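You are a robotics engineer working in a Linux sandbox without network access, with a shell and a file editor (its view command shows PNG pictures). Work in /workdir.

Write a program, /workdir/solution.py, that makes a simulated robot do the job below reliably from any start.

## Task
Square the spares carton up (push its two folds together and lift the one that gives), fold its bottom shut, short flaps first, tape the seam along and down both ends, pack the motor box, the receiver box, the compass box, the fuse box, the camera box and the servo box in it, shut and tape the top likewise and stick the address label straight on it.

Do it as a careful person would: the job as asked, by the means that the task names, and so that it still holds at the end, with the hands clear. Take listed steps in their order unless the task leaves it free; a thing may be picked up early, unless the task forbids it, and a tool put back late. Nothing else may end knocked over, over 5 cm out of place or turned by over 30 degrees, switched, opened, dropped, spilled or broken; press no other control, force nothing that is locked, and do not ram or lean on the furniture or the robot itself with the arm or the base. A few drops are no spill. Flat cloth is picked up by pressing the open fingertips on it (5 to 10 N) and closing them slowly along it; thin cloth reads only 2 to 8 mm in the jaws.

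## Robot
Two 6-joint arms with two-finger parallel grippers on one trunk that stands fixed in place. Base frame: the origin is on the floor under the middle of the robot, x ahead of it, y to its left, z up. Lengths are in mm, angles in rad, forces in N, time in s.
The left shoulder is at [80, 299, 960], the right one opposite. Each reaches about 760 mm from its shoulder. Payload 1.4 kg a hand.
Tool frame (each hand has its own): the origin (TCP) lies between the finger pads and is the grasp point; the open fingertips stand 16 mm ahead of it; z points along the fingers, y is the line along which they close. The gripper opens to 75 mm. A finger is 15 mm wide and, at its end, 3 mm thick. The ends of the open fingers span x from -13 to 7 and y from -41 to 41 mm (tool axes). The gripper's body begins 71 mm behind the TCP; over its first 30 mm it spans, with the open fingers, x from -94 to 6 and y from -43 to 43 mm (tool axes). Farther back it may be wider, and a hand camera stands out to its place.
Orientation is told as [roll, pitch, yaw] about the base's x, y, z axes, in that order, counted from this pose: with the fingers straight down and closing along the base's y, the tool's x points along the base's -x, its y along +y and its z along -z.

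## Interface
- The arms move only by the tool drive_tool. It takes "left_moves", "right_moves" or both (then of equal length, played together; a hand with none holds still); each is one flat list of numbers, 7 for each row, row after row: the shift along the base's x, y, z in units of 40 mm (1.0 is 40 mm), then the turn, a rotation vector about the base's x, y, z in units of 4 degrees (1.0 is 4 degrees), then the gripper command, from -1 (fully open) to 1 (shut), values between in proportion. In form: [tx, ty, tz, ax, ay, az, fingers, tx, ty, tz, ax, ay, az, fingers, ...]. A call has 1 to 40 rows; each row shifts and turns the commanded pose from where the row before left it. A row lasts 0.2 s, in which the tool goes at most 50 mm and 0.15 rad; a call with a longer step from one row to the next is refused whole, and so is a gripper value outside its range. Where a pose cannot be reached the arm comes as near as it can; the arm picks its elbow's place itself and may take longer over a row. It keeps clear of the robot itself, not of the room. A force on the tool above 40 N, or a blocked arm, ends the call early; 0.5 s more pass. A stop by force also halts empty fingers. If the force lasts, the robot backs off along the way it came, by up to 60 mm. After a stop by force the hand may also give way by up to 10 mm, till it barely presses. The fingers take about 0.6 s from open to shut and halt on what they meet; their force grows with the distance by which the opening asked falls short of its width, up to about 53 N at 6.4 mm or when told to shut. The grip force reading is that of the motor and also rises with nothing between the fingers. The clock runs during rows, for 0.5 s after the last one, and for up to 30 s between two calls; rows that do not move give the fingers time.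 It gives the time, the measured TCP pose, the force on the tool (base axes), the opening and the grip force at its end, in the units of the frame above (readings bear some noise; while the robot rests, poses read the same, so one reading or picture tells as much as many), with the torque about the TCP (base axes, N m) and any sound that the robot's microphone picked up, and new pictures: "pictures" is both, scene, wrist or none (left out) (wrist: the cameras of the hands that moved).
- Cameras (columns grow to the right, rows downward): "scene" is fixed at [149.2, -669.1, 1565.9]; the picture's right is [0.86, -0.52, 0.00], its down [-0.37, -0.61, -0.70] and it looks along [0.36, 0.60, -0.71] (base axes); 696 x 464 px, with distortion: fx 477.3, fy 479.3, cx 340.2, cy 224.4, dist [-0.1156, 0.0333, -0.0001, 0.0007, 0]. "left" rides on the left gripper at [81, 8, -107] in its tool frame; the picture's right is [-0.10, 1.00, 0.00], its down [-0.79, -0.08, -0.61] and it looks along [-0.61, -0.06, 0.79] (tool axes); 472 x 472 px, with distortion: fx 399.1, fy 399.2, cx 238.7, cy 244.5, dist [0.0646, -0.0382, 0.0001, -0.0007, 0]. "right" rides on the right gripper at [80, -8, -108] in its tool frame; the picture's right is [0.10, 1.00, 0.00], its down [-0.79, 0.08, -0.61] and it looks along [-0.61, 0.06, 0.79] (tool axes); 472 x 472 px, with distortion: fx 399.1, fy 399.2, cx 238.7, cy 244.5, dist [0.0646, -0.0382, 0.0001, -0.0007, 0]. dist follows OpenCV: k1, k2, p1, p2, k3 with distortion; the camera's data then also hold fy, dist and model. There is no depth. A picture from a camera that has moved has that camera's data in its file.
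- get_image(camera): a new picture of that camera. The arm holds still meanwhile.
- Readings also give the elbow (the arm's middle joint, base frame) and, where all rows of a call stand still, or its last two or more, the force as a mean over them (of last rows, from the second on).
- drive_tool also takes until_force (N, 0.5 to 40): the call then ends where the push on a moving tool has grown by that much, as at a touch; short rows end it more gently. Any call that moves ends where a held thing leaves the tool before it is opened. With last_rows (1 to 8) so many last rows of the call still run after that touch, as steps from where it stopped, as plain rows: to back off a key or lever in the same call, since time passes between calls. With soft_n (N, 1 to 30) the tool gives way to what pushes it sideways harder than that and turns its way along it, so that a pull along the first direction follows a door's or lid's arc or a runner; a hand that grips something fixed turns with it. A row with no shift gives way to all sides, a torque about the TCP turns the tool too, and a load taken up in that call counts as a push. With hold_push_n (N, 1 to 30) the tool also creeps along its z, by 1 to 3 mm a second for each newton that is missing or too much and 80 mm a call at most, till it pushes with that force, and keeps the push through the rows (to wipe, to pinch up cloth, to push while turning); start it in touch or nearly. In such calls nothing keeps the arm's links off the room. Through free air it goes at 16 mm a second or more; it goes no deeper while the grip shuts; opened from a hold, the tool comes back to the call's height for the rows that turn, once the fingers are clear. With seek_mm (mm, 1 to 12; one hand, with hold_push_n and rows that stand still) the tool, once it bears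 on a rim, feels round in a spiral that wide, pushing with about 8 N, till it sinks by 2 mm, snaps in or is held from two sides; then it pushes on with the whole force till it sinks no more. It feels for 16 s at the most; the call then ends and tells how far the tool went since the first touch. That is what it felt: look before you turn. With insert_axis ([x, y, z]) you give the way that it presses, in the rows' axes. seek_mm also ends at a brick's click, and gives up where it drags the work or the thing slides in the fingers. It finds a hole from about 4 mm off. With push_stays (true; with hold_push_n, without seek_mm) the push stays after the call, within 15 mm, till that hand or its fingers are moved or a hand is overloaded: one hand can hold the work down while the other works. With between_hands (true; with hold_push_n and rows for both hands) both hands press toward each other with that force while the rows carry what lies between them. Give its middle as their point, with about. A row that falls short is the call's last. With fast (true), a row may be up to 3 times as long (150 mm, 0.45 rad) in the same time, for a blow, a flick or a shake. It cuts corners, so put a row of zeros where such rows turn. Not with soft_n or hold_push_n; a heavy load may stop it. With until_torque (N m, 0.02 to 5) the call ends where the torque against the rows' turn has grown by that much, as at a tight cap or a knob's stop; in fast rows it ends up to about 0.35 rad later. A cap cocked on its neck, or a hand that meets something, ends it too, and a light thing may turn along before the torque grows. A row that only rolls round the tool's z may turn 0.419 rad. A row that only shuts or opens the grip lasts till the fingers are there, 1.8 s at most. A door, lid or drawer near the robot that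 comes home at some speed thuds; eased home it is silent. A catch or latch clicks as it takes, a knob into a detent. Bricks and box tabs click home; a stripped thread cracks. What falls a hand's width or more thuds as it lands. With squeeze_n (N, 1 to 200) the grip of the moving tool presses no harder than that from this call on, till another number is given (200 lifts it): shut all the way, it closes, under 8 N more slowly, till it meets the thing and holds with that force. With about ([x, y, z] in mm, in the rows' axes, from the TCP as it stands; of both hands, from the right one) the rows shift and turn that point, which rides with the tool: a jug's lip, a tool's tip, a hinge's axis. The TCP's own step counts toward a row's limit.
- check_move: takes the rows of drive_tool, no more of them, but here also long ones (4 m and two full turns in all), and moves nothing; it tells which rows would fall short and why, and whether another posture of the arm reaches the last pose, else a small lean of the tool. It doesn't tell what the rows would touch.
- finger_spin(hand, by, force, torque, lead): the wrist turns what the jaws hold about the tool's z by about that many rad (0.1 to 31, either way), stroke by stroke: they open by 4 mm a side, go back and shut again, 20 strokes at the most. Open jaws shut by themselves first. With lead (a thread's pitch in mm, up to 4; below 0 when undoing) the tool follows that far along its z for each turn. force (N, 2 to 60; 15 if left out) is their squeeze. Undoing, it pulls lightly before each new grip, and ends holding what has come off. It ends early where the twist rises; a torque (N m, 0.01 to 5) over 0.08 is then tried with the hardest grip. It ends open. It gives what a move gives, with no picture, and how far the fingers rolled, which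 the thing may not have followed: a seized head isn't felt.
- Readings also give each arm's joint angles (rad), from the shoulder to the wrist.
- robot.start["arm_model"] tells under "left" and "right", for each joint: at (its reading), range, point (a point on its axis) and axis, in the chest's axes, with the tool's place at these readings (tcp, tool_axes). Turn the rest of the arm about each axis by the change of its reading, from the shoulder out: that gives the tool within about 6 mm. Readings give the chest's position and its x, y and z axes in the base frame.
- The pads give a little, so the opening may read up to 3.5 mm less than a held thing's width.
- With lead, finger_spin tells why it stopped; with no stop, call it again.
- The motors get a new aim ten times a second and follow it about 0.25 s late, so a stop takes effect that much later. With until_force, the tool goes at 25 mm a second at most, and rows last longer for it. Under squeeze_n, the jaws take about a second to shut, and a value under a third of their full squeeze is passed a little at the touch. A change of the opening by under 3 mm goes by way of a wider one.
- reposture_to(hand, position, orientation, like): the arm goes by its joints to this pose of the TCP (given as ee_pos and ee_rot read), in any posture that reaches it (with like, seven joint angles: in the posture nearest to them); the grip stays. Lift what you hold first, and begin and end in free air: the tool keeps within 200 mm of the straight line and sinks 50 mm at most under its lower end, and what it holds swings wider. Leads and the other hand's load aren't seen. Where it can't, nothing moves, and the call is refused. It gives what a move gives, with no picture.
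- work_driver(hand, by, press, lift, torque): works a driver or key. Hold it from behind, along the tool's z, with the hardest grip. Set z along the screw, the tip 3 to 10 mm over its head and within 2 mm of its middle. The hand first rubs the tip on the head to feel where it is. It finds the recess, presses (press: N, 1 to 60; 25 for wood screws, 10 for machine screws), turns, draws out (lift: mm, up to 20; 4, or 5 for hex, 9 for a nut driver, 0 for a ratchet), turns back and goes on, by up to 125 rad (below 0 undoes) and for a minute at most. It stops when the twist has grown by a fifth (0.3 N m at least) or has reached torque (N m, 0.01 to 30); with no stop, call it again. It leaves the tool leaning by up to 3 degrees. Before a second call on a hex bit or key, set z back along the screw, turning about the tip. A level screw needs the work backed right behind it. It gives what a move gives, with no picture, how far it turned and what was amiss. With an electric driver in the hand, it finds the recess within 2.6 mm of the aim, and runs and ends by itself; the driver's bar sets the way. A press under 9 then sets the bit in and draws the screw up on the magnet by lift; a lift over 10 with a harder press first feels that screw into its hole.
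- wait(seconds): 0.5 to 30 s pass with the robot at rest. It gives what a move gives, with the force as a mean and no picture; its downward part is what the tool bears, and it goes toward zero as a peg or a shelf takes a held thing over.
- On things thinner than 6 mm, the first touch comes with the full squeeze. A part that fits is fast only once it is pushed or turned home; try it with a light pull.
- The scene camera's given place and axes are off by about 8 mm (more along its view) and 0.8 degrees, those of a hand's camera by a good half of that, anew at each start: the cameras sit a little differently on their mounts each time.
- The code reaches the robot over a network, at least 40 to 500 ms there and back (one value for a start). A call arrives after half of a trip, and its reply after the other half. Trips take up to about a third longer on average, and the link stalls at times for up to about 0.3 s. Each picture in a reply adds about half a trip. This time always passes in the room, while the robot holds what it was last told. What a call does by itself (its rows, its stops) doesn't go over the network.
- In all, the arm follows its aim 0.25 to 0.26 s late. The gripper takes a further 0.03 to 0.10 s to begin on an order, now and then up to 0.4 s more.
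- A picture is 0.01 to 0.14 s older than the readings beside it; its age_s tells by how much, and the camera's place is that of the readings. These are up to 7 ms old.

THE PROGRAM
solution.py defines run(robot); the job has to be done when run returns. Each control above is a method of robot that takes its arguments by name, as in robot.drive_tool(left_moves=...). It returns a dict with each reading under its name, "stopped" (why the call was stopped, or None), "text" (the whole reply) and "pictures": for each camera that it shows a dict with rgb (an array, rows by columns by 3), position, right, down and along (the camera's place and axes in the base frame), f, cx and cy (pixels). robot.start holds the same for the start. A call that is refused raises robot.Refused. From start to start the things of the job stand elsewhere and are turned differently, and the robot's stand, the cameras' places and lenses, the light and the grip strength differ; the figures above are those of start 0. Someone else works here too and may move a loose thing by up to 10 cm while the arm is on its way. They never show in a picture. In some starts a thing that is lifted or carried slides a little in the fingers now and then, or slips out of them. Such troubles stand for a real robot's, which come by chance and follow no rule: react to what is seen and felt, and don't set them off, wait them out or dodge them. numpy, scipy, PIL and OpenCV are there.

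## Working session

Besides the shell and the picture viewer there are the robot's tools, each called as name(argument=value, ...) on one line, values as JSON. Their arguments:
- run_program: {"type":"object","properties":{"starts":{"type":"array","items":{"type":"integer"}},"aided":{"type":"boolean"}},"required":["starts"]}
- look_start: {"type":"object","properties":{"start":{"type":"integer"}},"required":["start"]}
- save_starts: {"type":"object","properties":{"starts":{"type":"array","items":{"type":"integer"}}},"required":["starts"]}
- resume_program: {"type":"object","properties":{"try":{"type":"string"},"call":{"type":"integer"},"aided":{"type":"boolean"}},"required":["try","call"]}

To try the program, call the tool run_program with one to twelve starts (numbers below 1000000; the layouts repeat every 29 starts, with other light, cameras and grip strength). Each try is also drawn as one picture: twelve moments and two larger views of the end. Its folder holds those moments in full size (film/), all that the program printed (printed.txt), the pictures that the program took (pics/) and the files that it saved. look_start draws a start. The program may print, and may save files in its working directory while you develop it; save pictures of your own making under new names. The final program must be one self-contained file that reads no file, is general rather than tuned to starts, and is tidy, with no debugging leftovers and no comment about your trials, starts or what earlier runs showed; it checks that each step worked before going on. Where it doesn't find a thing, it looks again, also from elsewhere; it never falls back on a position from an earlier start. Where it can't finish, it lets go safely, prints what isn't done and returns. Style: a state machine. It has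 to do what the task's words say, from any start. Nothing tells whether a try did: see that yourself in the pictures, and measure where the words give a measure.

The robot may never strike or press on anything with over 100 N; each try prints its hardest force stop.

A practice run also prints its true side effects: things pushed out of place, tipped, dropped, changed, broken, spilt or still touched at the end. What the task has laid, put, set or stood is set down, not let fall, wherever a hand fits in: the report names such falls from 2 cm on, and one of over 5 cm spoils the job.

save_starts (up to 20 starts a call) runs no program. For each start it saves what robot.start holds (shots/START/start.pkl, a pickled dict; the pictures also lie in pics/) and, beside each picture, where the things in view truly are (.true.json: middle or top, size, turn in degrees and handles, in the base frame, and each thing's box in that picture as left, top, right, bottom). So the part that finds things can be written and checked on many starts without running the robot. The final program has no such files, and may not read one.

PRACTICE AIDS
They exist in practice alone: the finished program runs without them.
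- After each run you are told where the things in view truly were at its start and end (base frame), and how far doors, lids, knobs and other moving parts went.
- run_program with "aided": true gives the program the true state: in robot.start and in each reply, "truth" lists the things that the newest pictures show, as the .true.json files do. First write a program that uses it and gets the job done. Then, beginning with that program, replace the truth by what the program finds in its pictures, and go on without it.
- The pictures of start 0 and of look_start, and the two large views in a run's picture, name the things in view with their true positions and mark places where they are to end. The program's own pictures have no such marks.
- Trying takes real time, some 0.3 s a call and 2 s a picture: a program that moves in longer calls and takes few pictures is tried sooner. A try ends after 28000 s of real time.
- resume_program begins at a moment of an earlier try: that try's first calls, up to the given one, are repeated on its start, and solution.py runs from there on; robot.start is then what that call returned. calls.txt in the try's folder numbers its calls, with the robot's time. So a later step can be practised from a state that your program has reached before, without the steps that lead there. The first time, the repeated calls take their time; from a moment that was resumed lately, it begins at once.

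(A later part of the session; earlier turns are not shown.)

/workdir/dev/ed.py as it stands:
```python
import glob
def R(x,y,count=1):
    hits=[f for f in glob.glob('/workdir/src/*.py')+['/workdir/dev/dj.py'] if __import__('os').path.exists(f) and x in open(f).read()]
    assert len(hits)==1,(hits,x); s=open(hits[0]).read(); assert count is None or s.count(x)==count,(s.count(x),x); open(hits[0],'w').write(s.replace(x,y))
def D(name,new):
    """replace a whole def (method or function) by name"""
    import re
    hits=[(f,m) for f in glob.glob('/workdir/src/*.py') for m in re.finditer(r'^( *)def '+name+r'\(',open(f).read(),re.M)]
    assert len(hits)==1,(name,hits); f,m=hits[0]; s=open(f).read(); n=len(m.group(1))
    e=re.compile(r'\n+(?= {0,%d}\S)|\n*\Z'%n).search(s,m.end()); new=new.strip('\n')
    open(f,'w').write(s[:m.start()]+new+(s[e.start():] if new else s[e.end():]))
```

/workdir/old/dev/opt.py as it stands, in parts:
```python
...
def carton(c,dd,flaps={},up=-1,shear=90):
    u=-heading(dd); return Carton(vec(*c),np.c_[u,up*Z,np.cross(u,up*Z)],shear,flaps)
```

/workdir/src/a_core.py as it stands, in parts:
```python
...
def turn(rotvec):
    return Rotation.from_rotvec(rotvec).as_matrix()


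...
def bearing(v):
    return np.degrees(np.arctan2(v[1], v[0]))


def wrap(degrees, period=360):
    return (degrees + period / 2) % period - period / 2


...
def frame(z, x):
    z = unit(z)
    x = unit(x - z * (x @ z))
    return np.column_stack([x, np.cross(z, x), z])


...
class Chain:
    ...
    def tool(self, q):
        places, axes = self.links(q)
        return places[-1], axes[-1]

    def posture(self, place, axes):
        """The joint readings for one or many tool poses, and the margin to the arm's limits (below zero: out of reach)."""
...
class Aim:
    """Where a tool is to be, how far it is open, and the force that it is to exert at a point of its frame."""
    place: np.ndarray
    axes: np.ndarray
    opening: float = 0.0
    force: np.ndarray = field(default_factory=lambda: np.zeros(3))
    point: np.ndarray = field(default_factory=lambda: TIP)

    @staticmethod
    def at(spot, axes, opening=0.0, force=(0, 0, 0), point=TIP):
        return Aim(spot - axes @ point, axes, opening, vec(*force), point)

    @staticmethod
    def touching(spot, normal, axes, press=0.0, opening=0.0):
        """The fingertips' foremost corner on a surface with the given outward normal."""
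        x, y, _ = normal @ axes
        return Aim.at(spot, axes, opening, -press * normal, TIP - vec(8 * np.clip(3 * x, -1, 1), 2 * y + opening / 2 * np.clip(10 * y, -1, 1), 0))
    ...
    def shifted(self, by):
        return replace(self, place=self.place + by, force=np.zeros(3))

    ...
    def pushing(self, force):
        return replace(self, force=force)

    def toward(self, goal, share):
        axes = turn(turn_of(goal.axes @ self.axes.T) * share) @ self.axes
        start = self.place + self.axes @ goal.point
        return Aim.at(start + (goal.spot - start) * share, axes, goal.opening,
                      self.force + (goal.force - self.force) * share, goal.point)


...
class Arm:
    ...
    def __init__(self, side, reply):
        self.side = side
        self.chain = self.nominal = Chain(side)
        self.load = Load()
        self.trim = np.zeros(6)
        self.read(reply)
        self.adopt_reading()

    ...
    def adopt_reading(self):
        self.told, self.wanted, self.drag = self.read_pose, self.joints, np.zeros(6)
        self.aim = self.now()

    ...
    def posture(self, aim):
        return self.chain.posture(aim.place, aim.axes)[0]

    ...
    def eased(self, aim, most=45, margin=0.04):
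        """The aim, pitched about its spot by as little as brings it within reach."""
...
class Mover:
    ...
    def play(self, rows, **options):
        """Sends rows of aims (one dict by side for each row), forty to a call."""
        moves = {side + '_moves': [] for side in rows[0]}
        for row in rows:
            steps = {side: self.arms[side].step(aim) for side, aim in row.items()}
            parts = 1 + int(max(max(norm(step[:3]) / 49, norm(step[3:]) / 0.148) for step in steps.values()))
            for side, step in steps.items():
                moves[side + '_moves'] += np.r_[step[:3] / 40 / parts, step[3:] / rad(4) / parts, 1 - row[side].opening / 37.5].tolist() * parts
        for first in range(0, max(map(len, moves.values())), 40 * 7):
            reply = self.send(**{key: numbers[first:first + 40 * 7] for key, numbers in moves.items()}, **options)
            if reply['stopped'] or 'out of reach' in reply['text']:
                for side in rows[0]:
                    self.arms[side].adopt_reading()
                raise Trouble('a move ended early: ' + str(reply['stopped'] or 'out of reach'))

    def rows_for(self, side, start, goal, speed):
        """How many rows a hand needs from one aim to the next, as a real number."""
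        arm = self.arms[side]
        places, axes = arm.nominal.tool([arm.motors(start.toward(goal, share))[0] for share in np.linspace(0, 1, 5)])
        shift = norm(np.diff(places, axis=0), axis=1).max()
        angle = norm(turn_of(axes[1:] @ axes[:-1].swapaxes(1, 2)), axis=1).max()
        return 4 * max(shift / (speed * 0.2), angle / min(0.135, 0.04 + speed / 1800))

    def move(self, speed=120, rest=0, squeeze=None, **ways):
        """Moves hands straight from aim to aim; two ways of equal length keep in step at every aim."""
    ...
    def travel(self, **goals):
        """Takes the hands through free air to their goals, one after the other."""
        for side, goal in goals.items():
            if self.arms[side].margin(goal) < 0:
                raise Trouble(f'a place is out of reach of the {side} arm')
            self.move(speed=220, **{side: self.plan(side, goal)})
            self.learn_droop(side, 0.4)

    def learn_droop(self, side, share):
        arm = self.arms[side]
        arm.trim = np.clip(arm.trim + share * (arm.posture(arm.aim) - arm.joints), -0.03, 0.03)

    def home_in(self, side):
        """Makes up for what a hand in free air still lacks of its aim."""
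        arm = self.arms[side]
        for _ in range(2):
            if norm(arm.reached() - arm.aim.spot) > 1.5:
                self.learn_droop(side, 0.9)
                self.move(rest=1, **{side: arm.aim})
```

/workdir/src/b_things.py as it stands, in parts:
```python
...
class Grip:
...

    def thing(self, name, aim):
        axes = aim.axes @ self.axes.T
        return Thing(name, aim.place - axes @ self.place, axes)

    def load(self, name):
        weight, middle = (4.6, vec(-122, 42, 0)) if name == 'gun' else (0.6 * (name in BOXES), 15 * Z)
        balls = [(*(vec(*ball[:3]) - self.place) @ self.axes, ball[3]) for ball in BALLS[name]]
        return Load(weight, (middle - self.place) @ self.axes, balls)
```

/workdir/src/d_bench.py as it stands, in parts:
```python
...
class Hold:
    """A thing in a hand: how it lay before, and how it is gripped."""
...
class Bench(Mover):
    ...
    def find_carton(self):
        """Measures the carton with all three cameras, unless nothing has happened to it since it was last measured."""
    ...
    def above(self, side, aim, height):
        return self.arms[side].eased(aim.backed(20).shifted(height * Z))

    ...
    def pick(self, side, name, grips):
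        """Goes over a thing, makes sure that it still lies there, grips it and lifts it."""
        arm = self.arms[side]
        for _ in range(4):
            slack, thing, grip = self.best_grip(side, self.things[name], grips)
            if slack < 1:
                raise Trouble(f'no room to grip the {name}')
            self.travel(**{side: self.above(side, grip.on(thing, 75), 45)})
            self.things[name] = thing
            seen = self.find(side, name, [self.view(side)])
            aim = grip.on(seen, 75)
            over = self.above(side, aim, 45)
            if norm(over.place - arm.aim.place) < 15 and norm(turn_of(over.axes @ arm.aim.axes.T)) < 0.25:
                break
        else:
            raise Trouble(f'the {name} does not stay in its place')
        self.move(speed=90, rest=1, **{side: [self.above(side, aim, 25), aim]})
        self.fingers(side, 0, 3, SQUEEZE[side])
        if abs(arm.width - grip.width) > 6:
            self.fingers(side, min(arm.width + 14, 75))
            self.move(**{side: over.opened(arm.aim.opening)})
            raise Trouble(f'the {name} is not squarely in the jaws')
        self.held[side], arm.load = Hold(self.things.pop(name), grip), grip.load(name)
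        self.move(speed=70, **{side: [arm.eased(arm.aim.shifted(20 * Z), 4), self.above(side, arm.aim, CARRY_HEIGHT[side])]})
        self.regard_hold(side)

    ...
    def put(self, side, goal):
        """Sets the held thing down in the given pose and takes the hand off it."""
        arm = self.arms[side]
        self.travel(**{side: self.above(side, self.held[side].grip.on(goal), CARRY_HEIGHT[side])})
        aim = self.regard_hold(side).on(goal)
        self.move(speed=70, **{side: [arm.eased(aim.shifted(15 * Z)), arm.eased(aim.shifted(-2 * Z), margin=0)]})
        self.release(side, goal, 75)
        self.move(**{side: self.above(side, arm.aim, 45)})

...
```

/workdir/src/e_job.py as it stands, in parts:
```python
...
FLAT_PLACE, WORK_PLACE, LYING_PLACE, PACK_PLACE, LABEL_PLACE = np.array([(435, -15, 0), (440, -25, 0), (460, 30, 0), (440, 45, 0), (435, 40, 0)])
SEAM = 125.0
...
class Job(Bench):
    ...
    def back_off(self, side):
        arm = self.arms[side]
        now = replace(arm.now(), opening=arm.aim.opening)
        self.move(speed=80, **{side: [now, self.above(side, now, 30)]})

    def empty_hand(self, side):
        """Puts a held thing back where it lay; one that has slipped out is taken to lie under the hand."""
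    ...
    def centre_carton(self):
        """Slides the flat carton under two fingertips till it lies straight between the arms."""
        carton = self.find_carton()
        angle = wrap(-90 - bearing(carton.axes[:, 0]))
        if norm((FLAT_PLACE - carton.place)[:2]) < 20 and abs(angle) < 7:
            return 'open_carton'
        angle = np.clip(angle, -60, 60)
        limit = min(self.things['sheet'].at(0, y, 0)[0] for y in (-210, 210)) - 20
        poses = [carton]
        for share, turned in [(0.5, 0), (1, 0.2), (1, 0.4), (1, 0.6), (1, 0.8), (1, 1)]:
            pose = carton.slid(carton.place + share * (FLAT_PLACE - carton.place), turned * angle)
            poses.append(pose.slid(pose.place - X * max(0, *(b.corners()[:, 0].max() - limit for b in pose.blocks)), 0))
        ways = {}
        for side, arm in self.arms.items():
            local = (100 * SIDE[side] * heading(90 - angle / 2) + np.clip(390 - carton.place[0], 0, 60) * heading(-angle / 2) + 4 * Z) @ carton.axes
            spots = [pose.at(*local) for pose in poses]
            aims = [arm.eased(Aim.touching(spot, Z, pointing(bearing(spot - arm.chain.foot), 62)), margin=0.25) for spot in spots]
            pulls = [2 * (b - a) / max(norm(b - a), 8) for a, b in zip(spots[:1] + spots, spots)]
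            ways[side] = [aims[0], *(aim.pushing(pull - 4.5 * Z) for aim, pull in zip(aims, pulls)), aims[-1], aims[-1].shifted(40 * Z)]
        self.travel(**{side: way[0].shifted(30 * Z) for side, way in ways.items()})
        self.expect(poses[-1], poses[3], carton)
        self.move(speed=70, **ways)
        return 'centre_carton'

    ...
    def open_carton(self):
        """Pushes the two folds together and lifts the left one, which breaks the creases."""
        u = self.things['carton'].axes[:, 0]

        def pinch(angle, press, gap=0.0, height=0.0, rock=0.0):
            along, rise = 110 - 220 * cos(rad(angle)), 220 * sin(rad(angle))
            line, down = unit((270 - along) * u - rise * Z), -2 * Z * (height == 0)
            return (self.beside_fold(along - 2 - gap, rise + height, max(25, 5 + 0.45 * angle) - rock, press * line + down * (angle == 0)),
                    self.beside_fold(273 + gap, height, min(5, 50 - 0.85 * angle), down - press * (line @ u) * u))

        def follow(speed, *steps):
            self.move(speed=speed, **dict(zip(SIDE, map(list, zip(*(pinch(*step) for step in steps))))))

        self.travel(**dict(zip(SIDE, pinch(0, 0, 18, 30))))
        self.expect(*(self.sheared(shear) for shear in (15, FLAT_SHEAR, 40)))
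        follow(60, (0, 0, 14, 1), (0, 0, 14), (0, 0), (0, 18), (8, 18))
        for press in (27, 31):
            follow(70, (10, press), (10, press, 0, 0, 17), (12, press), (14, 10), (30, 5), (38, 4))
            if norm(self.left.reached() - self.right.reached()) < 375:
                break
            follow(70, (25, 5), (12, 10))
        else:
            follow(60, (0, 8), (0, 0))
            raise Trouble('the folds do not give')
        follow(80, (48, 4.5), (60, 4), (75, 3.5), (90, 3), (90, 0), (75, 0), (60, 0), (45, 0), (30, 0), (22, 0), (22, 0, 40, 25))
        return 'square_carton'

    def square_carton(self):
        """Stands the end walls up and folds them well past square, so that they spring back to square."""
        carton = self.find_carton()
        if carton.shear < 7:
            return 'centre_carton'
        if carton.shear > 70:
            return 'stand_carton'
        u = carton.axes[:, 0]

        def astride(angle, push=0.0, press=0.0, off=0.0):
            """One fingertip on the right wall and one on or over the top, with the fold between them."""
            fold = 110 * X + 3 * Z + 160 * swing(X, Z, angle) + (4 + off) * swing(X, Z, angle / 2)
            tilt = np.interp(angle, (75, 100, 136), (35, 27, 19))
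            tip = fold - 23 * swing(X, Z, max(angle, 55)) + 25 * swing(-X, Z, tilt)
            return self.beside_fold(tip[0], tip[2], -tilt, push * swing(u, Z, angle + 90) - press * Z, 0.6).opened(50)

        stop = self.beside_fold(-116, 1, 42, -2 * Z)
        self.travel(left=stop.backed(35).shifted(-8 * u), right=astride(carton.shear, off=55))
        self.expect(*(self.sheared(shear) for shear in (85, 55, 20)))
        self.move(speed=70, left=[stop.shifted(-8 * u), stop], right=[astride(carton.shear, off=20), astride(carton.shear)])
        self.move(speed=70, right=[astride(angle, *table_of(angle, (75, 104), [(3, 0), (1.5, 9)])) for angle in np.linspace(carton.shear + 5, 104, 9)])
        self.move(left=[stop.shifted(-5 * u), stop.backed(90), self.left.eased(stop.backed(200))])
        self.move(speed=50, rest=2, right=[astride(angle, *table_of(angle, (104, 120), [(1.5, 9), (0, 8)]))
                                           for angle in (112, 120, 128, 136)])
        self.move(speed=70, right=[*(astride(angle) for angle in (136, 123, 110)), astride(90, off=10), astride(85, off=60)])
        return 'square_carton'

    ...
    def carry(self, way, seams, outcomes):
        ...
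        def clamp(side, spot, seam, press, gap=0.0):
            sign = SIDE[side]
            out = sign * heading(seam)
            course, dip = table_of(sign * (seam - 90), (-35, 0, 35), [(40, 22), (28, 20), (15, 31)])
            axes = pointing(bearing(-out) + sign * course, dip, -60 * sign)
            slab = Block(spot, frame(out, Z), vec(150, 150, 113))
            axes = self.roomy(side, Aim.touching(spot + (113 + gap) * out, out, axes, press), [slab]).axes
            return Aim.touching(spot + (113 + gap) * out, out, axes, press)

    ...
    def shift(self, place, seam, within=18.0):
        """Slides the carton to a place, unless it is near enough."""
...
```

View /workdir/v/a.png

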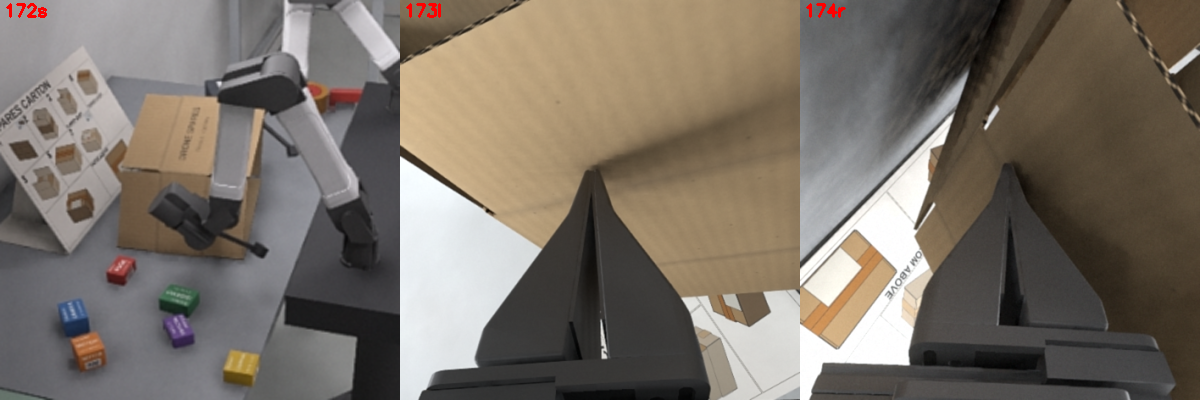

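```bash
cd /workdir; python3 - <<'E'
import sys; sys.path.insert(0,'dev')
from ed import *
R("""    point: np.ndarray = field(default_factory=lambda: TIP)
""","""    point: np.ndarray = field(default_factory=lambda: TIP)
    speed: float = np.inf
""")
R('''"""Where a tool is to be, how far it is open, and the force that it is to exert at a point of its frame."""''',
  '''"""Where a tool is to be, how far it is open, the force that it is to exert at a point of its frame, and how fast it may come."""''')
R("""    def toward(self, goal, share):""","""    def gently(self):
        return replace(self, speed=25)

    def toward(self, goal, share):""")
R("shift / (speed * 0.2)","shift / (min(speed, goal.speed) * 0.2)")
D('learn_droop','''
    def learn_droop(self, side, share):
        """Learns from what a hand in free air lacks of its aim; after a stop, that tells where its command was left."""
        arm = self.arms[side]
        lag = arm.posture(arm.aim) - arm.joints
        if arm.was_stopped:
            arm.told, arm.was_stopped = arm.nominal.tool(arm.wanted + arm.drag + arm.trim - lag), False
            self.move(**{side: arm.aim})
        else:
            arm.trim = np.clip(arm.trim + share * lag, -0.03, 0.03)
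''')
R("""        self.trim = np.zeros(6)
""","""        self.trim = np.zeros(6)
        self.was_stopped = False
""")
R("""                    self.arms[side].adopt_reading()
""","""                    self.arms[side].adopt_reading()
                    self.arms[side].was_stopped = True
""")
R("""        self.move(speed=80, **{side: [now, self.above(side, now, 30)]})
""","""        self.move(speed=80, **{side: [now, self.above(side, now, 30)]})
        self.learn_droop(side, 0)
""")
R("vec(150, 150, 113))","vec(150, 150, 115 + 1.5 * abs(90 - outcomes[0].shear)))")
R("""        follow(60, (0, 0, 14, 1), (0, 0, 14), (0, 0), (0, 18), (8, 18))
        for press in (27, 31):
            follow(70, (10, press), (10, press, 0, 0, 17), (12, press), (14, 10), (30, 5), (38, 4))
""","""        follow(25, (0, 0, 14, 1), (0, 0, 14), (0, 0))
        follow(70, (0, 18), (8, 18))
        for more in (0, 3):
            follow(70, (10, 25), (10, 25, 0, 0, 17), (13, 24), (18, 18 + more), (24, 13 + more), (30, 10 + more), (38, 7.5))
""")
R("follow(80, (48, 4.5), (60, 4),","follow(80, (48, 6), (60, 4.5),")
R("pinch(0, 0, 18, 30)","pinch(0, 0, 18, 20)")
R("ways[side] = [aims[0], *(","ways[side] = [aims[0].shifted(10 * Z), aims[0].pushing(-Z).gently(), *(")
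R("left=[stop.shifted(-8 * u), stop]","left=[stop.shifted(6 * Z - 10 * u), stop.gently()]")
R("[arm.eased(aim.shifted(15 * Z)), arm.eased(aim.shifted(-2 * Z), margin=0)]","[arm.eased(aim.shifted(10 * Z)), arm.eased(aim.shifted(-2 * Z), margin=0).gently()]")
E
grep -B8 -A3 "TROUBLE a place" runs/038_start12/log.txt | cut -c1-170;  grep -E "see|hold" runs/038_start0/log.txt | head -22 | cut -c1-130
```

```text
 stock [-5 2 0] sheet[780 125 740] y-1 card[0 -1 0]+0 true gund[-1 1 0]+0 feed[1 0 0]-0 motd[0 0 0]+0 recd[0 0 0]+0 comd[0 0 0]+0 fusd[-1 -1 0]-0 camd[0 0 0]-0 serd[0 1 0
== park_gun #31 t=49
 see[33] gun[550 -267 769] y11 d[1 -1 0]+0 sup0.84/181
 hold#38 gun [-5 0 -3] [0 1 0] d[3 -1 1] sup0.00/0
 hold#41 gun [-1 0 -1] [0 0 0] d[1 3 3] sup1.00/61
== clear_boxes #46 t=70
 see[48] fuse[712 109 753] y-66 d[6 -1 0]-0 sup1.00/59
 hold#53 fuse [-20 0 -13] [0 -10 0] d[-3 2 -27] sup1.00/24
!! TROUBLE a place is out of reach of the left arm
 hold#61 fuse [0 0 -3] [0 0 0] d[-1 -1 -4] sup1.00/25
== clear_boxes #68 t=99
 see[70] fuse[726 106 753] y-61 d[5 -4 0]+0 sup1.00/36
 see[33] gun[553 -275 769] y10 d[1 -1 0]+0 sup0.84/168
 hold#38 gun [-4 0 -2] [0 0 0] d[3 -1 0] sup0.00/0
 hold#41 gun [0 0 0] [0 0 0] d[0 1 1] sup0.88/65
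 see[48] receiver[474 304 752] y28 d[1 1 0]-0 sup1.00/60
 hold#53 receiver [-4 0 -4] [0 2 0] d[1 2 -1] sup1.00/39
 hold#56 receiver [0 0 0] [0 0 0] d[-1 1 -1] sup1.00/38
 see[63] servo[643 233 754] y-5 d[3 0 0]-0 sup1.00/70
 hold#68 servo [2 0 -3] [0 0 0] d[2 2 2] sup1.00/58
 hold#71 servo [1 0 0] [0 0 0] d[0 3 1] sup1.00/59
 see[78] compass[712 94 754] y-30 d[3 -3 0]-1 sup1.00/52
 hold#83 compass [0 0 -3] [0 1 0] d[4 1 4] sup0.93/43
 hold#86 compass [0 0 -1] [0 0 0] d[4 1 -1] sup0.93/42
 see[94, 96, 97] carton[479 40 747] D99 sh3 fl[0 0 0 0 0 0 0 0] d[0 0 0]+0 true sh2 fl[0 0 0 0 0 0 0 0] sup1.00/229
 see[103, 105, 106] carton[444 -11 747] D91 sh3 fl[0 0 0 0 0 0 0 0] d[-1 1 0]+0 true sh2 fl[0 0 0 0 . 0 0 0] sup1.00/215
 see[120, 122, 123] carton[444 -12 747] D91 sh3 fl[0 0 0 -1 0 0 0 -1] d[0 1 0]-0 true sh2 fl[0 0 0 0 0 . . 0] sup1.00/225
 see[141, 143, 144] carton[439 6 746] D94 sh2 fl[0 0 0 -1 0 0 0 -1] d[1 1 0]-0 true sh2 fl[0 0 0 0 0 . 0 0] sup1.00/235
 see[151, 153, 154] carton[433 -14 746] D93 sh2 fl[0 0 0 -1 0 0 0 -1] d[-1 0 0]-0 true sh2 fl[0 0 0 0 . 0 0 .] sup1.00/225
 see[163, 165, 166] carton[429 25 785] D92 sh31 fl[0 1 -1 -1 0 1 3 1] d[-3 -1 2]+0 true sh30 fl[0 0 0 0 0 0 1 0] sup0.94/167
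 see[176, 178, 179] carton[428 90 822] D91 sh80 fl[0 0 -1 0 0 0 0 1] d[-1 1 -1]-0 true sh80 fl[1 0 0 0 0 0 1 0] sup0.94/201
 see[188, 190, 191] carton[464 31 822] D102 sh81 fl[0 1 0 0 0 1 0 2] d[-1 -2 0]+0 true sh81 fl[1 0 0 0 0 0 1 0] sup0.90/174
 see[201, 203, 204] carton[511 16 871] D124 sh98 fl[0 0 0 0 -2 -8 1 2] d[0 0 0]-0 true sh98 fl[. 0 1 0 0 0 1 2] sup0.88/267
```

```bash
cd /workdir; python3 - <<'E'
import sys; sys.path.insert(0,'dev')
from ed import *
R("""    def thing(self, name, aim):""","""    def squared(self):
        \"\"\"The grip once the jaws have turned the thing square to them.\"\"\"
        spin = turn(-Z * rad(wrap(bearing(self.axes[:, 1]), 90)))
        return replace(self, place=spin @ self.place, axes=spin @ self.axes)

    def thing(self, name, aim):""")
R("Hold(self.things.pop(name), grip), grip.load(name)","Hold(self.things.pop(name), grip.squared()), grip.squared().load(name)")
R("""        carton = self.find_carton()
        _, seam, far = carton.lid()
        leans""","""        carton = self.shift(WORK_PLACE if self.end == 'bottom' else PACK_PLACE, SEAM, 27)
        _, seam, far = carton.lid()
        leans""")
E
python3 dev/sim.py 0 12| cut -c1-150; cat > dev/sm <<'E'
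#!/bin/bash
# summary of runs
for d in $(ls -d /workdir/runs/${1}*); do echo -n "--- $(basename $d): "; grep -E "^==|TROUBLE|NONE|thud|Error|crack" $d/log.txt | sed -E 's/^== //; s/ t=.*//; s/^  (#[0-9]+).*heard:/\1 heard/; s/ \(the readings.*//; s/; the commanded.*//; s/a move ended early: //' | cut -c1-110 | awk '{if($1==p&&NF==2)printf "%s",$2; else printf " %s",$0; p=$1} END{print ""}'; done
E
chmod +x dev/sm
```

```text
0: t=791 cpu=23 pics=143 clear=3 pack=7 skew=-25
12: t=774 cpu=20 pics=138 clear=1 pack=8 skew=0
```

run_program(starts=[0,7,10,12], aided=true)

```text
start 0: the program ran to its end; ended at 294 s after 190 calls; force stops 0; side effects: none; picture: runs/039_start0/film.png
truly, at the start (base frame, mm): spares carton middle [465.0, 122.0, 742.0], turned -81.0 degrees; motor box middle [559.0, 411.0, 759.0], turned -7.0 degrees; spares carton inside top [421.0, 115.0, 823.0], turned -81.0 degrees; receiver box middle [473.0, 306.0, 752.0], turned -152.0 degrees; compass box middle [708.0, 99.0, 754.0], turned 151.0 degrees; fuse box middle [570.0, 327.0, 753.0], turned 9.0 degrees; camera box middle [689.0, 471.0, 758.0], turned 60.0 degrees; servo box middle [639.0, 235.0, 754.0], turned -5.0 degrees; address label middle [529.0, -457.0, 815.0], turned -121.0 degrees; spares carton back bottom flap middle [401.0, -51.0, 751.0], turned to 0.0 degrees (shut 90.0, open 0.0); spares carton right bottom flap middle [410.0, -80.0, 745.0], turned to -0.0 degrees (shut 90.0, open 0.0); spares carton left bottom flap middle [374.0, 137.0, 748.0], turned to 0.0 degrees (shut 90.0, open 0.0); spares carton left wall middle [460.0, 151.0, 748.0], turned to 2.0 degrees (shut 90.0, open 0.0); spares carton front bottom flap middle [375.0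, 107.0, 742.0], turned to 0.0 degrees (shut 90.0, open 0.0); spares carton left top flap middle [547.0, 166.0, 748.0], turned to 0.0 degrees (shut 90.0, open 0.0); spares carton back wall middle [491.0, -36.0, 751.0], turned to 178.0 degrees (shut 90.0, open 0.0)
truly, at the end (base frame, mm): spares carton middle [427.0, -142.0, 871.0], turned 26.0 degrees; spares carton inside top [391.0, -68.0, 916.0], turned 26.0 degrees; receiver box middle [518.0, 524.0, 752.0], turned 118.0 degrees; compass box middle [473.0, 444.0, 754.0], turned -140.0 degrees; camera box middle [689.0, 471.0, 758.0], turned 60.0 degrees; servo box middle [429.0, 532.0, 754.0], turned -47.0 degrees; address label middle [529.0, -457.0, 815.0], turned -121.0 degrees; spares carton left bottom flap middle [351.0, -111.0, 959.0], turned to -0.9 degrees (shut 90.0, open 0.0); spares carton front bottom flap middle [426.0, -141.0, 963.0], turned to 1.4 degrees (shut 90.0, open 0.0); spares carton back bottom flap middle [480.0, 11.0, 963.0], turned to 1.3 degrees (shut 90.0, open 0.0); spares carton left wall middle [352.0, -112.0, 871.0], turned to 44.5 degrees (shut 90.0, open 0.0); spares carton back wall middle [479.0, 12.0, 871.0], turned to 135.5 degrees (shut 90.0, open 0.0); spares carton right bottom flap middle [554.0, -18.0, 959.0], turned to -0.4 degrees (shut 90.0, open 0.0); spares carton right wall middle [554.0, -18.0, 871.0], turned to 44.5 degrees (shut 90.0, open 0.0); spares carton left top flap middle [352.0, -112.0, 784.0], turned to 0.1 degrees (shut 90.0, open 0.0); spares carton front top flap middle [426.0, -142.0, 780.0], turned to 0.3 degrees (shut 90.0, open 0.0)
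truly, parts that move: spares carton back bottom flap turns from 90 (shut) to 0 (open) degrees: 0 at the start, -0.7 to 1.3 on the way, 1.3 at the end; spares carton right bottom flap turns from 90 (shut) to 0 (open) degrees: -0 at the start, -0.4 to 5.2 on the way, -0.4 at the end; spares carton left bottom flap turns from 90 (shut) to 0 (open) degrees: 0 at the start, -0.9 to 5.7 on the way, -0.9 at the end; spares carton left wall turns from 90 (shut) to 0 (open) degrees: 2 at the start, 2 to 135 on the way, 44.5 at the end; spares carton front bottom flap turns from 90 (shut) to 0 (open) degrees: 0 at the start, 0 to 1.6 on the way, 1.4 at the end; spares carton left top flap turns from 90 (shut) to 0 (open) degrees: 0 at the start, 0 to 0.1 on the way, 0.1 at the end; spares carton back wall turns from 90 (shut) to 0 (open) degrees: 178 at the start, 45 to 178 on the way, 135.5 at the end; spares carton front top flap turns from 90 (shut) to 0 (open) degrees: 0 at the start, -1.5 to 0.3 on the way, 0.3 at the end
fold_long_flaps: a place is out of reach of the left arm
fold_long_flaps: a place is out of reach of the left arm
fold_long_flaps: a place is out of reach of the left arm

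start 7: the program ran to its end; ended at 399 s after 196 calls; force stops 0; side effects: none; picture: runs/039_start7/film.png
truly, at the start (base frame, mm): spares carton middle [299.0, 133.0, 742.0], turned -73.0 degrees; motor box middle [476.0, 552.0, 759.0], turned -139.0 degrees; spares carton inside top [257.0, 121.0, 823.0], turned -73.0 degrees; receiver box middle [349.0, 452.0, 752.0], turned 129.0 degrees; compass box middle [554.0, 183.0, 754.0], turned 64.0 degrees; fuse box middle [513.0, 315.0, 753.0], turned -93.0 degrees; camera box middle [559.0, -8.0, 758.0], turned -17.0 degrees; servo box middle [374.0, 373.0, 754.0], turned -8.0 degrees; address label middle [477.0, -415.0, 815.0], turned -61.0 degrees; spares carton back bottom flap middle [258.0, -46.0, 751.0], turned to 0.0 degrees (shut 90.0, open 0.0); spares carton back wall middle [345.0, -20.0, 751.0], turned to 178.0 degrees (shut 90.0, open 0.0); spares carton front bottom flap middle [212.0, 107.0, 742.0], turned to 0.0 degrees (shut 90.0, open 0.0); spares carton back top flap middle [433.0, 6.0, 751.0], turned to 0.0 degrees (shut 90.0, open 0.0); spares carton left top flap middle [375.0, 187.0, 748.0], turned to 0.0 degrees (shut 90.0, open 0.0); spares carton left bottom flap middle [207.0, 137.0, 748.0], turned to 0.0 degrees (shut 90.0, open 0.0); spares carton left wall middle [291.0, 162.0, 748.0], turned to 2.0 degrees (shut 90.0, open 0.0)
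truly, at the end (base frame, mm): spares carton middle [316.0, -185.0, 871.0], turned -31.0 degrees; motor box middle [476.0, 552.0, 759.0], turned -139.0 degrees; receiver box middle [349.0, 452.0, 752.0], turned 129.0 degrees; compass box middle [231.0, 526.0, 754.0], turned -16.0 degrees; fuse box middle [513.0, 315.0, 753.0], turned -93.0 degrees; camera box middle [555.0, 457.0, 758.0], turned -52.0 degrees; servo box middle [374.0, 373.0, 754.0], turned -8.0 degrees; address label middle [477.0, -415.0, 815.0], turned -61.0 degrees; spares carton back wall middle [406.0, -49.0, 871.0], turned to 92.4 degrees (shut 90.0, open 0.0); spares carton back bottom flap middle [402.0, -55.0, 962.0], turned to 10.1 degrees (shut 90.0, open 0.0); spares carton back top flap middle [406.0, -48.0, 780.0], turned to -1.1 degrees (shut 90.0, open 0.0); spares carton left bottom flap middle [299.0, -82.0, 915.0], turned to 95.0 degrees (shut 90.0, open 0.0); spares carton left wall middle [265.0, -59.0, 871.0], turned to 87.6 degrees (shut 90.0, open 0.0); spares carton left top flap middle [265.0, -59.0, 784.0], turned to 0.0 degrees (shut 90.0, open 0.0); spares carton right bottom flap middle [423.0, -152.0, 916.0], turned to 93.8 degrees (shut 90.0, open 0.0); spares carton front bottom flap middle [331.0, -160.0, 950.0], turned to 46.9 degrees (shut 90.0, open 0.0)
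truly, parts that move: spares carton back bottom flap turns from 90 (shut) to 0 (open) degrees: 0 at the start, -1.4 to 21 on the way, 10.1 at the end; spares carton back wall turns from 90 (shut) to 0 (open) degrees: 178 at the start, 45 to 178 on the way, 92.4 at the end; spares carton front bottom flap turns from 90 (shut) to 0 (open) degrees: 0 at the start, -1.4 to 90.6 on the way, 46.9 at the end; spares carton back top flap turns from 90 (shut) to 0 (open) degrees: 0 at the start, -1.7 to 0.7 on the way, -1.1 at the end; spares carton left top flap turns from 90 (shut) to 0 (open) degrees: 0 at the start, 0 to 0.3 on the way, 0 at the end; spares carton left bottom flap turns from 90 (shut) to 0 (open) degrees: 0 at the start, 0 to 172 on the way, 95 at the end; spares carton left wall turns from 90 (shut) to 0 (open) degrees: 2 at the start, 2 to 135 on the way, 87.6 at the end; spares carton front top flap turns from 90 (shut) to 0 (open) degrees: 0 at the start, 0 to 0.6 on the way, 0.5 at the end
stand_carton: the carton is not between the fingertips
fold_long_flaps: the long flaps do not lie flat
fold_long_flaps: no free way for the left arm

start 10: the program ran to its end; ended at 303 s after 163 calls; force stops 0; side effects: spares carton right bottom is still touched; picture: runs/039_start10/film.png
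truly, at the start (base frame, mm): spares carton middle [454.0, 188.0, 742.0], turned -99.0 degrees; motor box middle [496.0, 417.0, 759.0], turned 139.0 degrees; spares carton inside top [410.0, 194.0, 823.0], turned -99.0 degrees; receiver box middle [373.0, 515.0, 752.0], turned -72.0 degrees; compass box middle [631.0, 140.0, 754.0], turned 4.0 degrees; fuse box middle [616.0, 417.0, 753.0], turned -108.0 degrees; camera box middle [294.0, 386.0, 758.0], turned 146.0 degrees; servo box middle [489.0, 516.0, 754.0], turned 79.0 degrees; address label middle [543.0, -393.0, 815.0], turned -88.0 degrees; spares carton back bottom flap middle [339.0, 43.0, 751.0], turned to 0.0 degrees (shut 90.0, open 0.0); spares carton back wall middle [430.0, 29.0, 751.0], turned to 178.0 degrees (shut 90.0, open 0.0); spares carton left bottom flap middle [372.0, 230.0, 748.0], turned to 0.0 degrees (shut 90.0, open 0.0); spares carton front bottom flap middle [363.0, 201.0, 742.0], turned to 0.0 degrees (shut 90.0, open 0.0); spares carton left wall middle [458.0, 217.0, 748.0], turned to 2.0 degrees (shut 90.0, open 0.0); spares carton back top flap middle [520.0, 16.0, 751.0], turned to 0.0 degrees (shut 90.0, open 0.0); spares carton front top flap middle [544.0, 174.0, 742.0], turned to 0.0 degrees (shut 90.0, open 0.0)
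truly, at the end (base frame, mm): spares carton middle [359.0, -48.0, 871.0], turned -55.0 degrees; motor box middle [496.0, 417.0, 759.0], turned 139.0 degrees; spares carton inside top [425.0, -1.0, 916.0], turned -55.0 degrees; compass box middle [567.0, 340.0, 754.0], turned 15.0 degrees; fuse box middle [616.0, 417.0, 753.0], turned -108.0 degrees; camera box middle [294.0, 386.0, 758.0], turned 146.0 degrees; servo box middle [489.0, 516.0, 754.0], turned 79.0 degrees; address label middle [543.0, -393.0, 815.0], turned -88.0 degrees; spares carton right bottom flap middle [473.0, -66.0, 897.0], turned to 121.6 degrees (shut 90.0, open 0.0); spares carton right wall middle [492.0, -95.0, 871.0], turned to 87.5 degrees (shut 90.0, open 0.0); spares carton front bottom flap middle [358.0, -49.0, 963.0], turned to -1.3 degrees (shut 90.0, open 0.0); spares carton back wall middle [496.0, 40.0, 871.0], turned to 92.5 degrees (shut 90.0, open 0.0); spares carton back bottom flap middle [497.0, 41.0, 963.0], turned to -1.3 degrees (shut 90.0, open 0.0); spares carton right top flap middle [492.0, -95.0, 784.0], turned to -0.0 degrees (shut 90.0, open 0.0); spares carton left bottom flap middle [384.0, 55.0, 905.0], turned to 109.2 degrees (shut 90.0, open 0.0); spares carton front top flap middle [358.0, -48.0, 780.0], turned to -0.1 degrees (shut 90.0, open 0.0)
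truly, parts that move: spares carton back bottom flap turns from 90 (shut) to 0 (open) degrees: 0 at the start, -1.5 to 0 on the way, -1.3 at the end; spares carton back wall turns from 90 (shut) to 0 (open) degrees: 178 at the start, 45 to 178 on the way, 92.5 at the end; spares carton left bottom flap turns from 90 (shut) to 0 (open) degrees: 0 at the start, 0 to 172 on the way, 109.2 at the end; spares carton front bottom flap turns from 90 (shut) to 0 (open) degrees: 0 at the start, -1.5 to 0.3 on the way, -1.3 at the end; spares carton left wall turns from 90 (shut) to 0 (open) degrees: 2 at the start, 2 to 135 on the way, 87.4 at the end; spares carton back top flap turns from 90 (shut) to 0 (open) degrees: 0 at the start, 0 to 1.4 on the way, 1.4 at the end; spares carton front top flap turns from 90 (shut) to 0 (open) degrees: 0 at the start, -0.2 to 0.1 on the way, -0.1 at the end; spares carton left top flap turns from 90 (shut) to 0 (open) degrees: 0 at the start, 0 to 0 on the way, 0 at the end
fold_short_flaps: a move ended early: out of reach
fold_short_flaps: a move ended early: stopped in row 9 (left hand): the arm was blocked (hand on something outside); the commanded pose is now the measured one
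fold_short_flaps: no free way for the right arm

start 12: the program ran to its end; ended at 293 s after 174 calls; force stops 1, the hardest at 40 N; side effects: none; picture: runs/039_start12/film.png
truly, at the start (base frame, mm): spares carton middle [514.0, 153.0, 742.0], turned -102.0 degrees; motor box middle [547.0, 407.0, 759.0], turned 29.0 degrees; spares carton inside top [470.0, 162.0, 823.0], turned -102.0 degrees; receiver box middle [464.0, 452.0, 752.0], turned -100.0 degrees; compass box middle [501.0, 323.0, 754.0], turned 129.0 degrees; fuse box middle [712.0, 104.0, 753.0], turned 114.0 degrees; camera box middle [700.0, 355.0, 758.0], turned -82.0 degrees; servo box middle [630.0, 488.0, 754.0], turned -67.0 degrees; address label middle [629.0, -458.0, 815.0], turned -110.0 degrees; spares carton back bottom flap middle [392.0, 16.0, 751.0], turned to 0.0 degrees (shut 90.0, open 0.0); spares carton right bottom flap middle [389.0, -15.0, 745.0], turned to -0.0 degrees (shut 90.0, open 0.0); spares carton back wall middle [481.0, -3.0, 751.0], turned to 178.0 degrees (shut 90.0, open 0.0); spares carton left bottom flap middle [434.0, 201.0, 748.0], turned to 0.0 degrees (shut 90.0, open 0.0); spares carton front bottom flap middle [424.0, 172.0, 742.0], turned to 0.0 degrees (shut 90.0, open 0.0); spares carton back top flap middle [571.0, -22.0, 751.0], turned to 0.0 degrees (shut 90.0, open 0.0); spares carton left wall middle [520.0, 183.0, 748.0], turned to 2.0 degrees (shut 90.0, open 0.0)
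truly, at the end (base frame, mm): spares carton middle [432.0, -126.0, 871.0], turned 22.0 degrees; motor box middle [547.0, 407.0, 759.0], turned 29.0 degrees; spares carton inside top [402.0, -50.0, 916.0], turned 22.0 degrees; receiver box middle [464.0, 452.0, 752.0], turned -100.0 degrees; compass box middle [501.0, 323.0, 754.0], turned 129.0 degrees; fuse box middle [537.0, 520.0, 753.0], turned -139.0 degrees; camera box middle [700.0, 355.0, 758.0], turned -82.0 degrees; servo box middle [630.0, 488.0, 754.0], turned -67.0 degrees; address label middle [629.0, -458.0, 815.0], turned -110.0 degrees; spares carton front bottom flap middle [432.0, -125.0, 963.0], turned to 1.1 degrees (shut 90.0, open 0.0); spares carton left bottom flap middle [369.0, -95.0, 959.0], turned to -0.1 degrees (shut 90.0, open 0.0); spares carton back bottom flap middle [514.0, 14.0, 963.0], turned to 0.4 degrees (shut 90.0, open 0.0); spares carton left wall middle [369.0, -95.0, 871.0], turned to 37.4 degrees (shut 90.0, open 0.0); spares carton back wall middle [513.0, 15.0, 871.0], turned to 142.6 degrees (shut 90.0, open 0.0); spares carton right bottom flap middle [576.0, -16.0, 959.0], turned to 0.6 degrees (shut 90.0, open 0.0); spares carton left top flap middle [369.0, -95.0, 784.0], turned to 0.0 degrees (shut 90.0, open 0.0)
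truly, parts that move: spares carton back bottom flap turns from 90 (shut) to 0 (open) degrees: 0 at the start, -1.1 to 0.4 on the way, 0.4 at the end; spares carton right bottom flap turns from 90 (shut) to 0 (open) degrees: -0 at the start, -0 to 4.1 on the way, 0.6 at the end; spares carton back wall turns from 90 (shut) to 0 (open) degrees: 178 at the start, 45.7 to 178 on the way, 142.6 at the end; spares carton left bottom flap turns from 90 (shut) to 0 (open) degrees: 0 at the start, -1.1 to 3.4 on the way, -0.1 at the end; spares carton front bottom flap turns from 90 (shut) to 0 (open) degrees: 0 at the start, -1.1 to 1.6 on the way, 1.1 at the end; spares carton back top flap turns from 90 (shut) to 0 (open) degrees: 0 at the start, 0 to 0 on the way, 0 at the end; spares carton left wall turns from 90 (shut) to 0 (open) degrees: 2 at the start, 2 to 134.3 on the way, 37.4 at the end; spares carton left top flap turns from 90 (shut) to 0 (open) degrees: 0 at the start, 0 to 0 on the way, 0 at the end
square_carton: a move ended early: stopped in row 7 (right hand): the force on the tool passed its limit at 40 N (the readings are from after the stop); the commanded pose is now the measured one
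fold_long_flaps: a place is out of reach of the left arm
fold_long_flaps: a place is out of reach of the left arm
```

```bash
cd /workdir; dev/sm 039
```

```text
--- 039_start0:  survey #0 park_gun #31 clear_boxes #46#61#76#91 centre_carton #92#101 open_carton #107 square_carton #114#127 stand_carton #133#141 fold_short_flaps #147 fold_long_flaps #156 !! TROUBLE a place is out of reach of the left arm fold_long_flaps #169 !! TROUBLE a place is out of reach of the left arm fold_long_flaps #182 !! TROUBLE a place is out of reach of the left arm end #190
--- 039_start10:  survey #0 park_gun #31 clear_boxes #46#61 centre_carton #62#71 open_carton #77 square_carton #84#97 stand_carton #103#111 fold_short_flaps #117 !! TROUBLE out of reach fold_short_flaps #130 !! TROUBLE stopped in row 9 (left hand): the arm was blocked (hand on something outside) fold_short_flaps #158 !! TROUBLE no free way for the right arm end #163
--- 039_start12:  survey #0 park_gun #31 clear_boxes #46  see[50] NONE fuse[683 61 753] y111 sup0.47/38 clear_boxes #68 centre_carton #69#78 open_carton #84 square_carton #93 !! TROUBLE stopped in row 7 (right hand): the force on the tool passed its limit at 40 N square_carton #113 stand_carton #119#138 fold_short_flaps #144 fold_long_flaps #153 !! TROUBLE a place is out of reach of the left arm fold_long_flaps #166 !! TROUBLE a place is out of reach of the left arm end #174
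--- 039_start7:  survey #0 park_gun #31 clear_boxes #46#61#76 centre_carton #77#86 open_carton #92 square_carton #101#114 stand_carton #120 !! TROUBLE the carton is not between the fingertips stand_carton #133 fold_short_flaps #139  see[147, 149, 150] NONE carton[395 -46 871] D107 sh86 fl[nan 1 nan 0 0 1 0 1] sup0.11/300 fold_long_flaps #175 !! TROUBLE the long flaps do not lie flat fold_long_flaps #193 !! TROUBLE no free way for the left arm end #196
```

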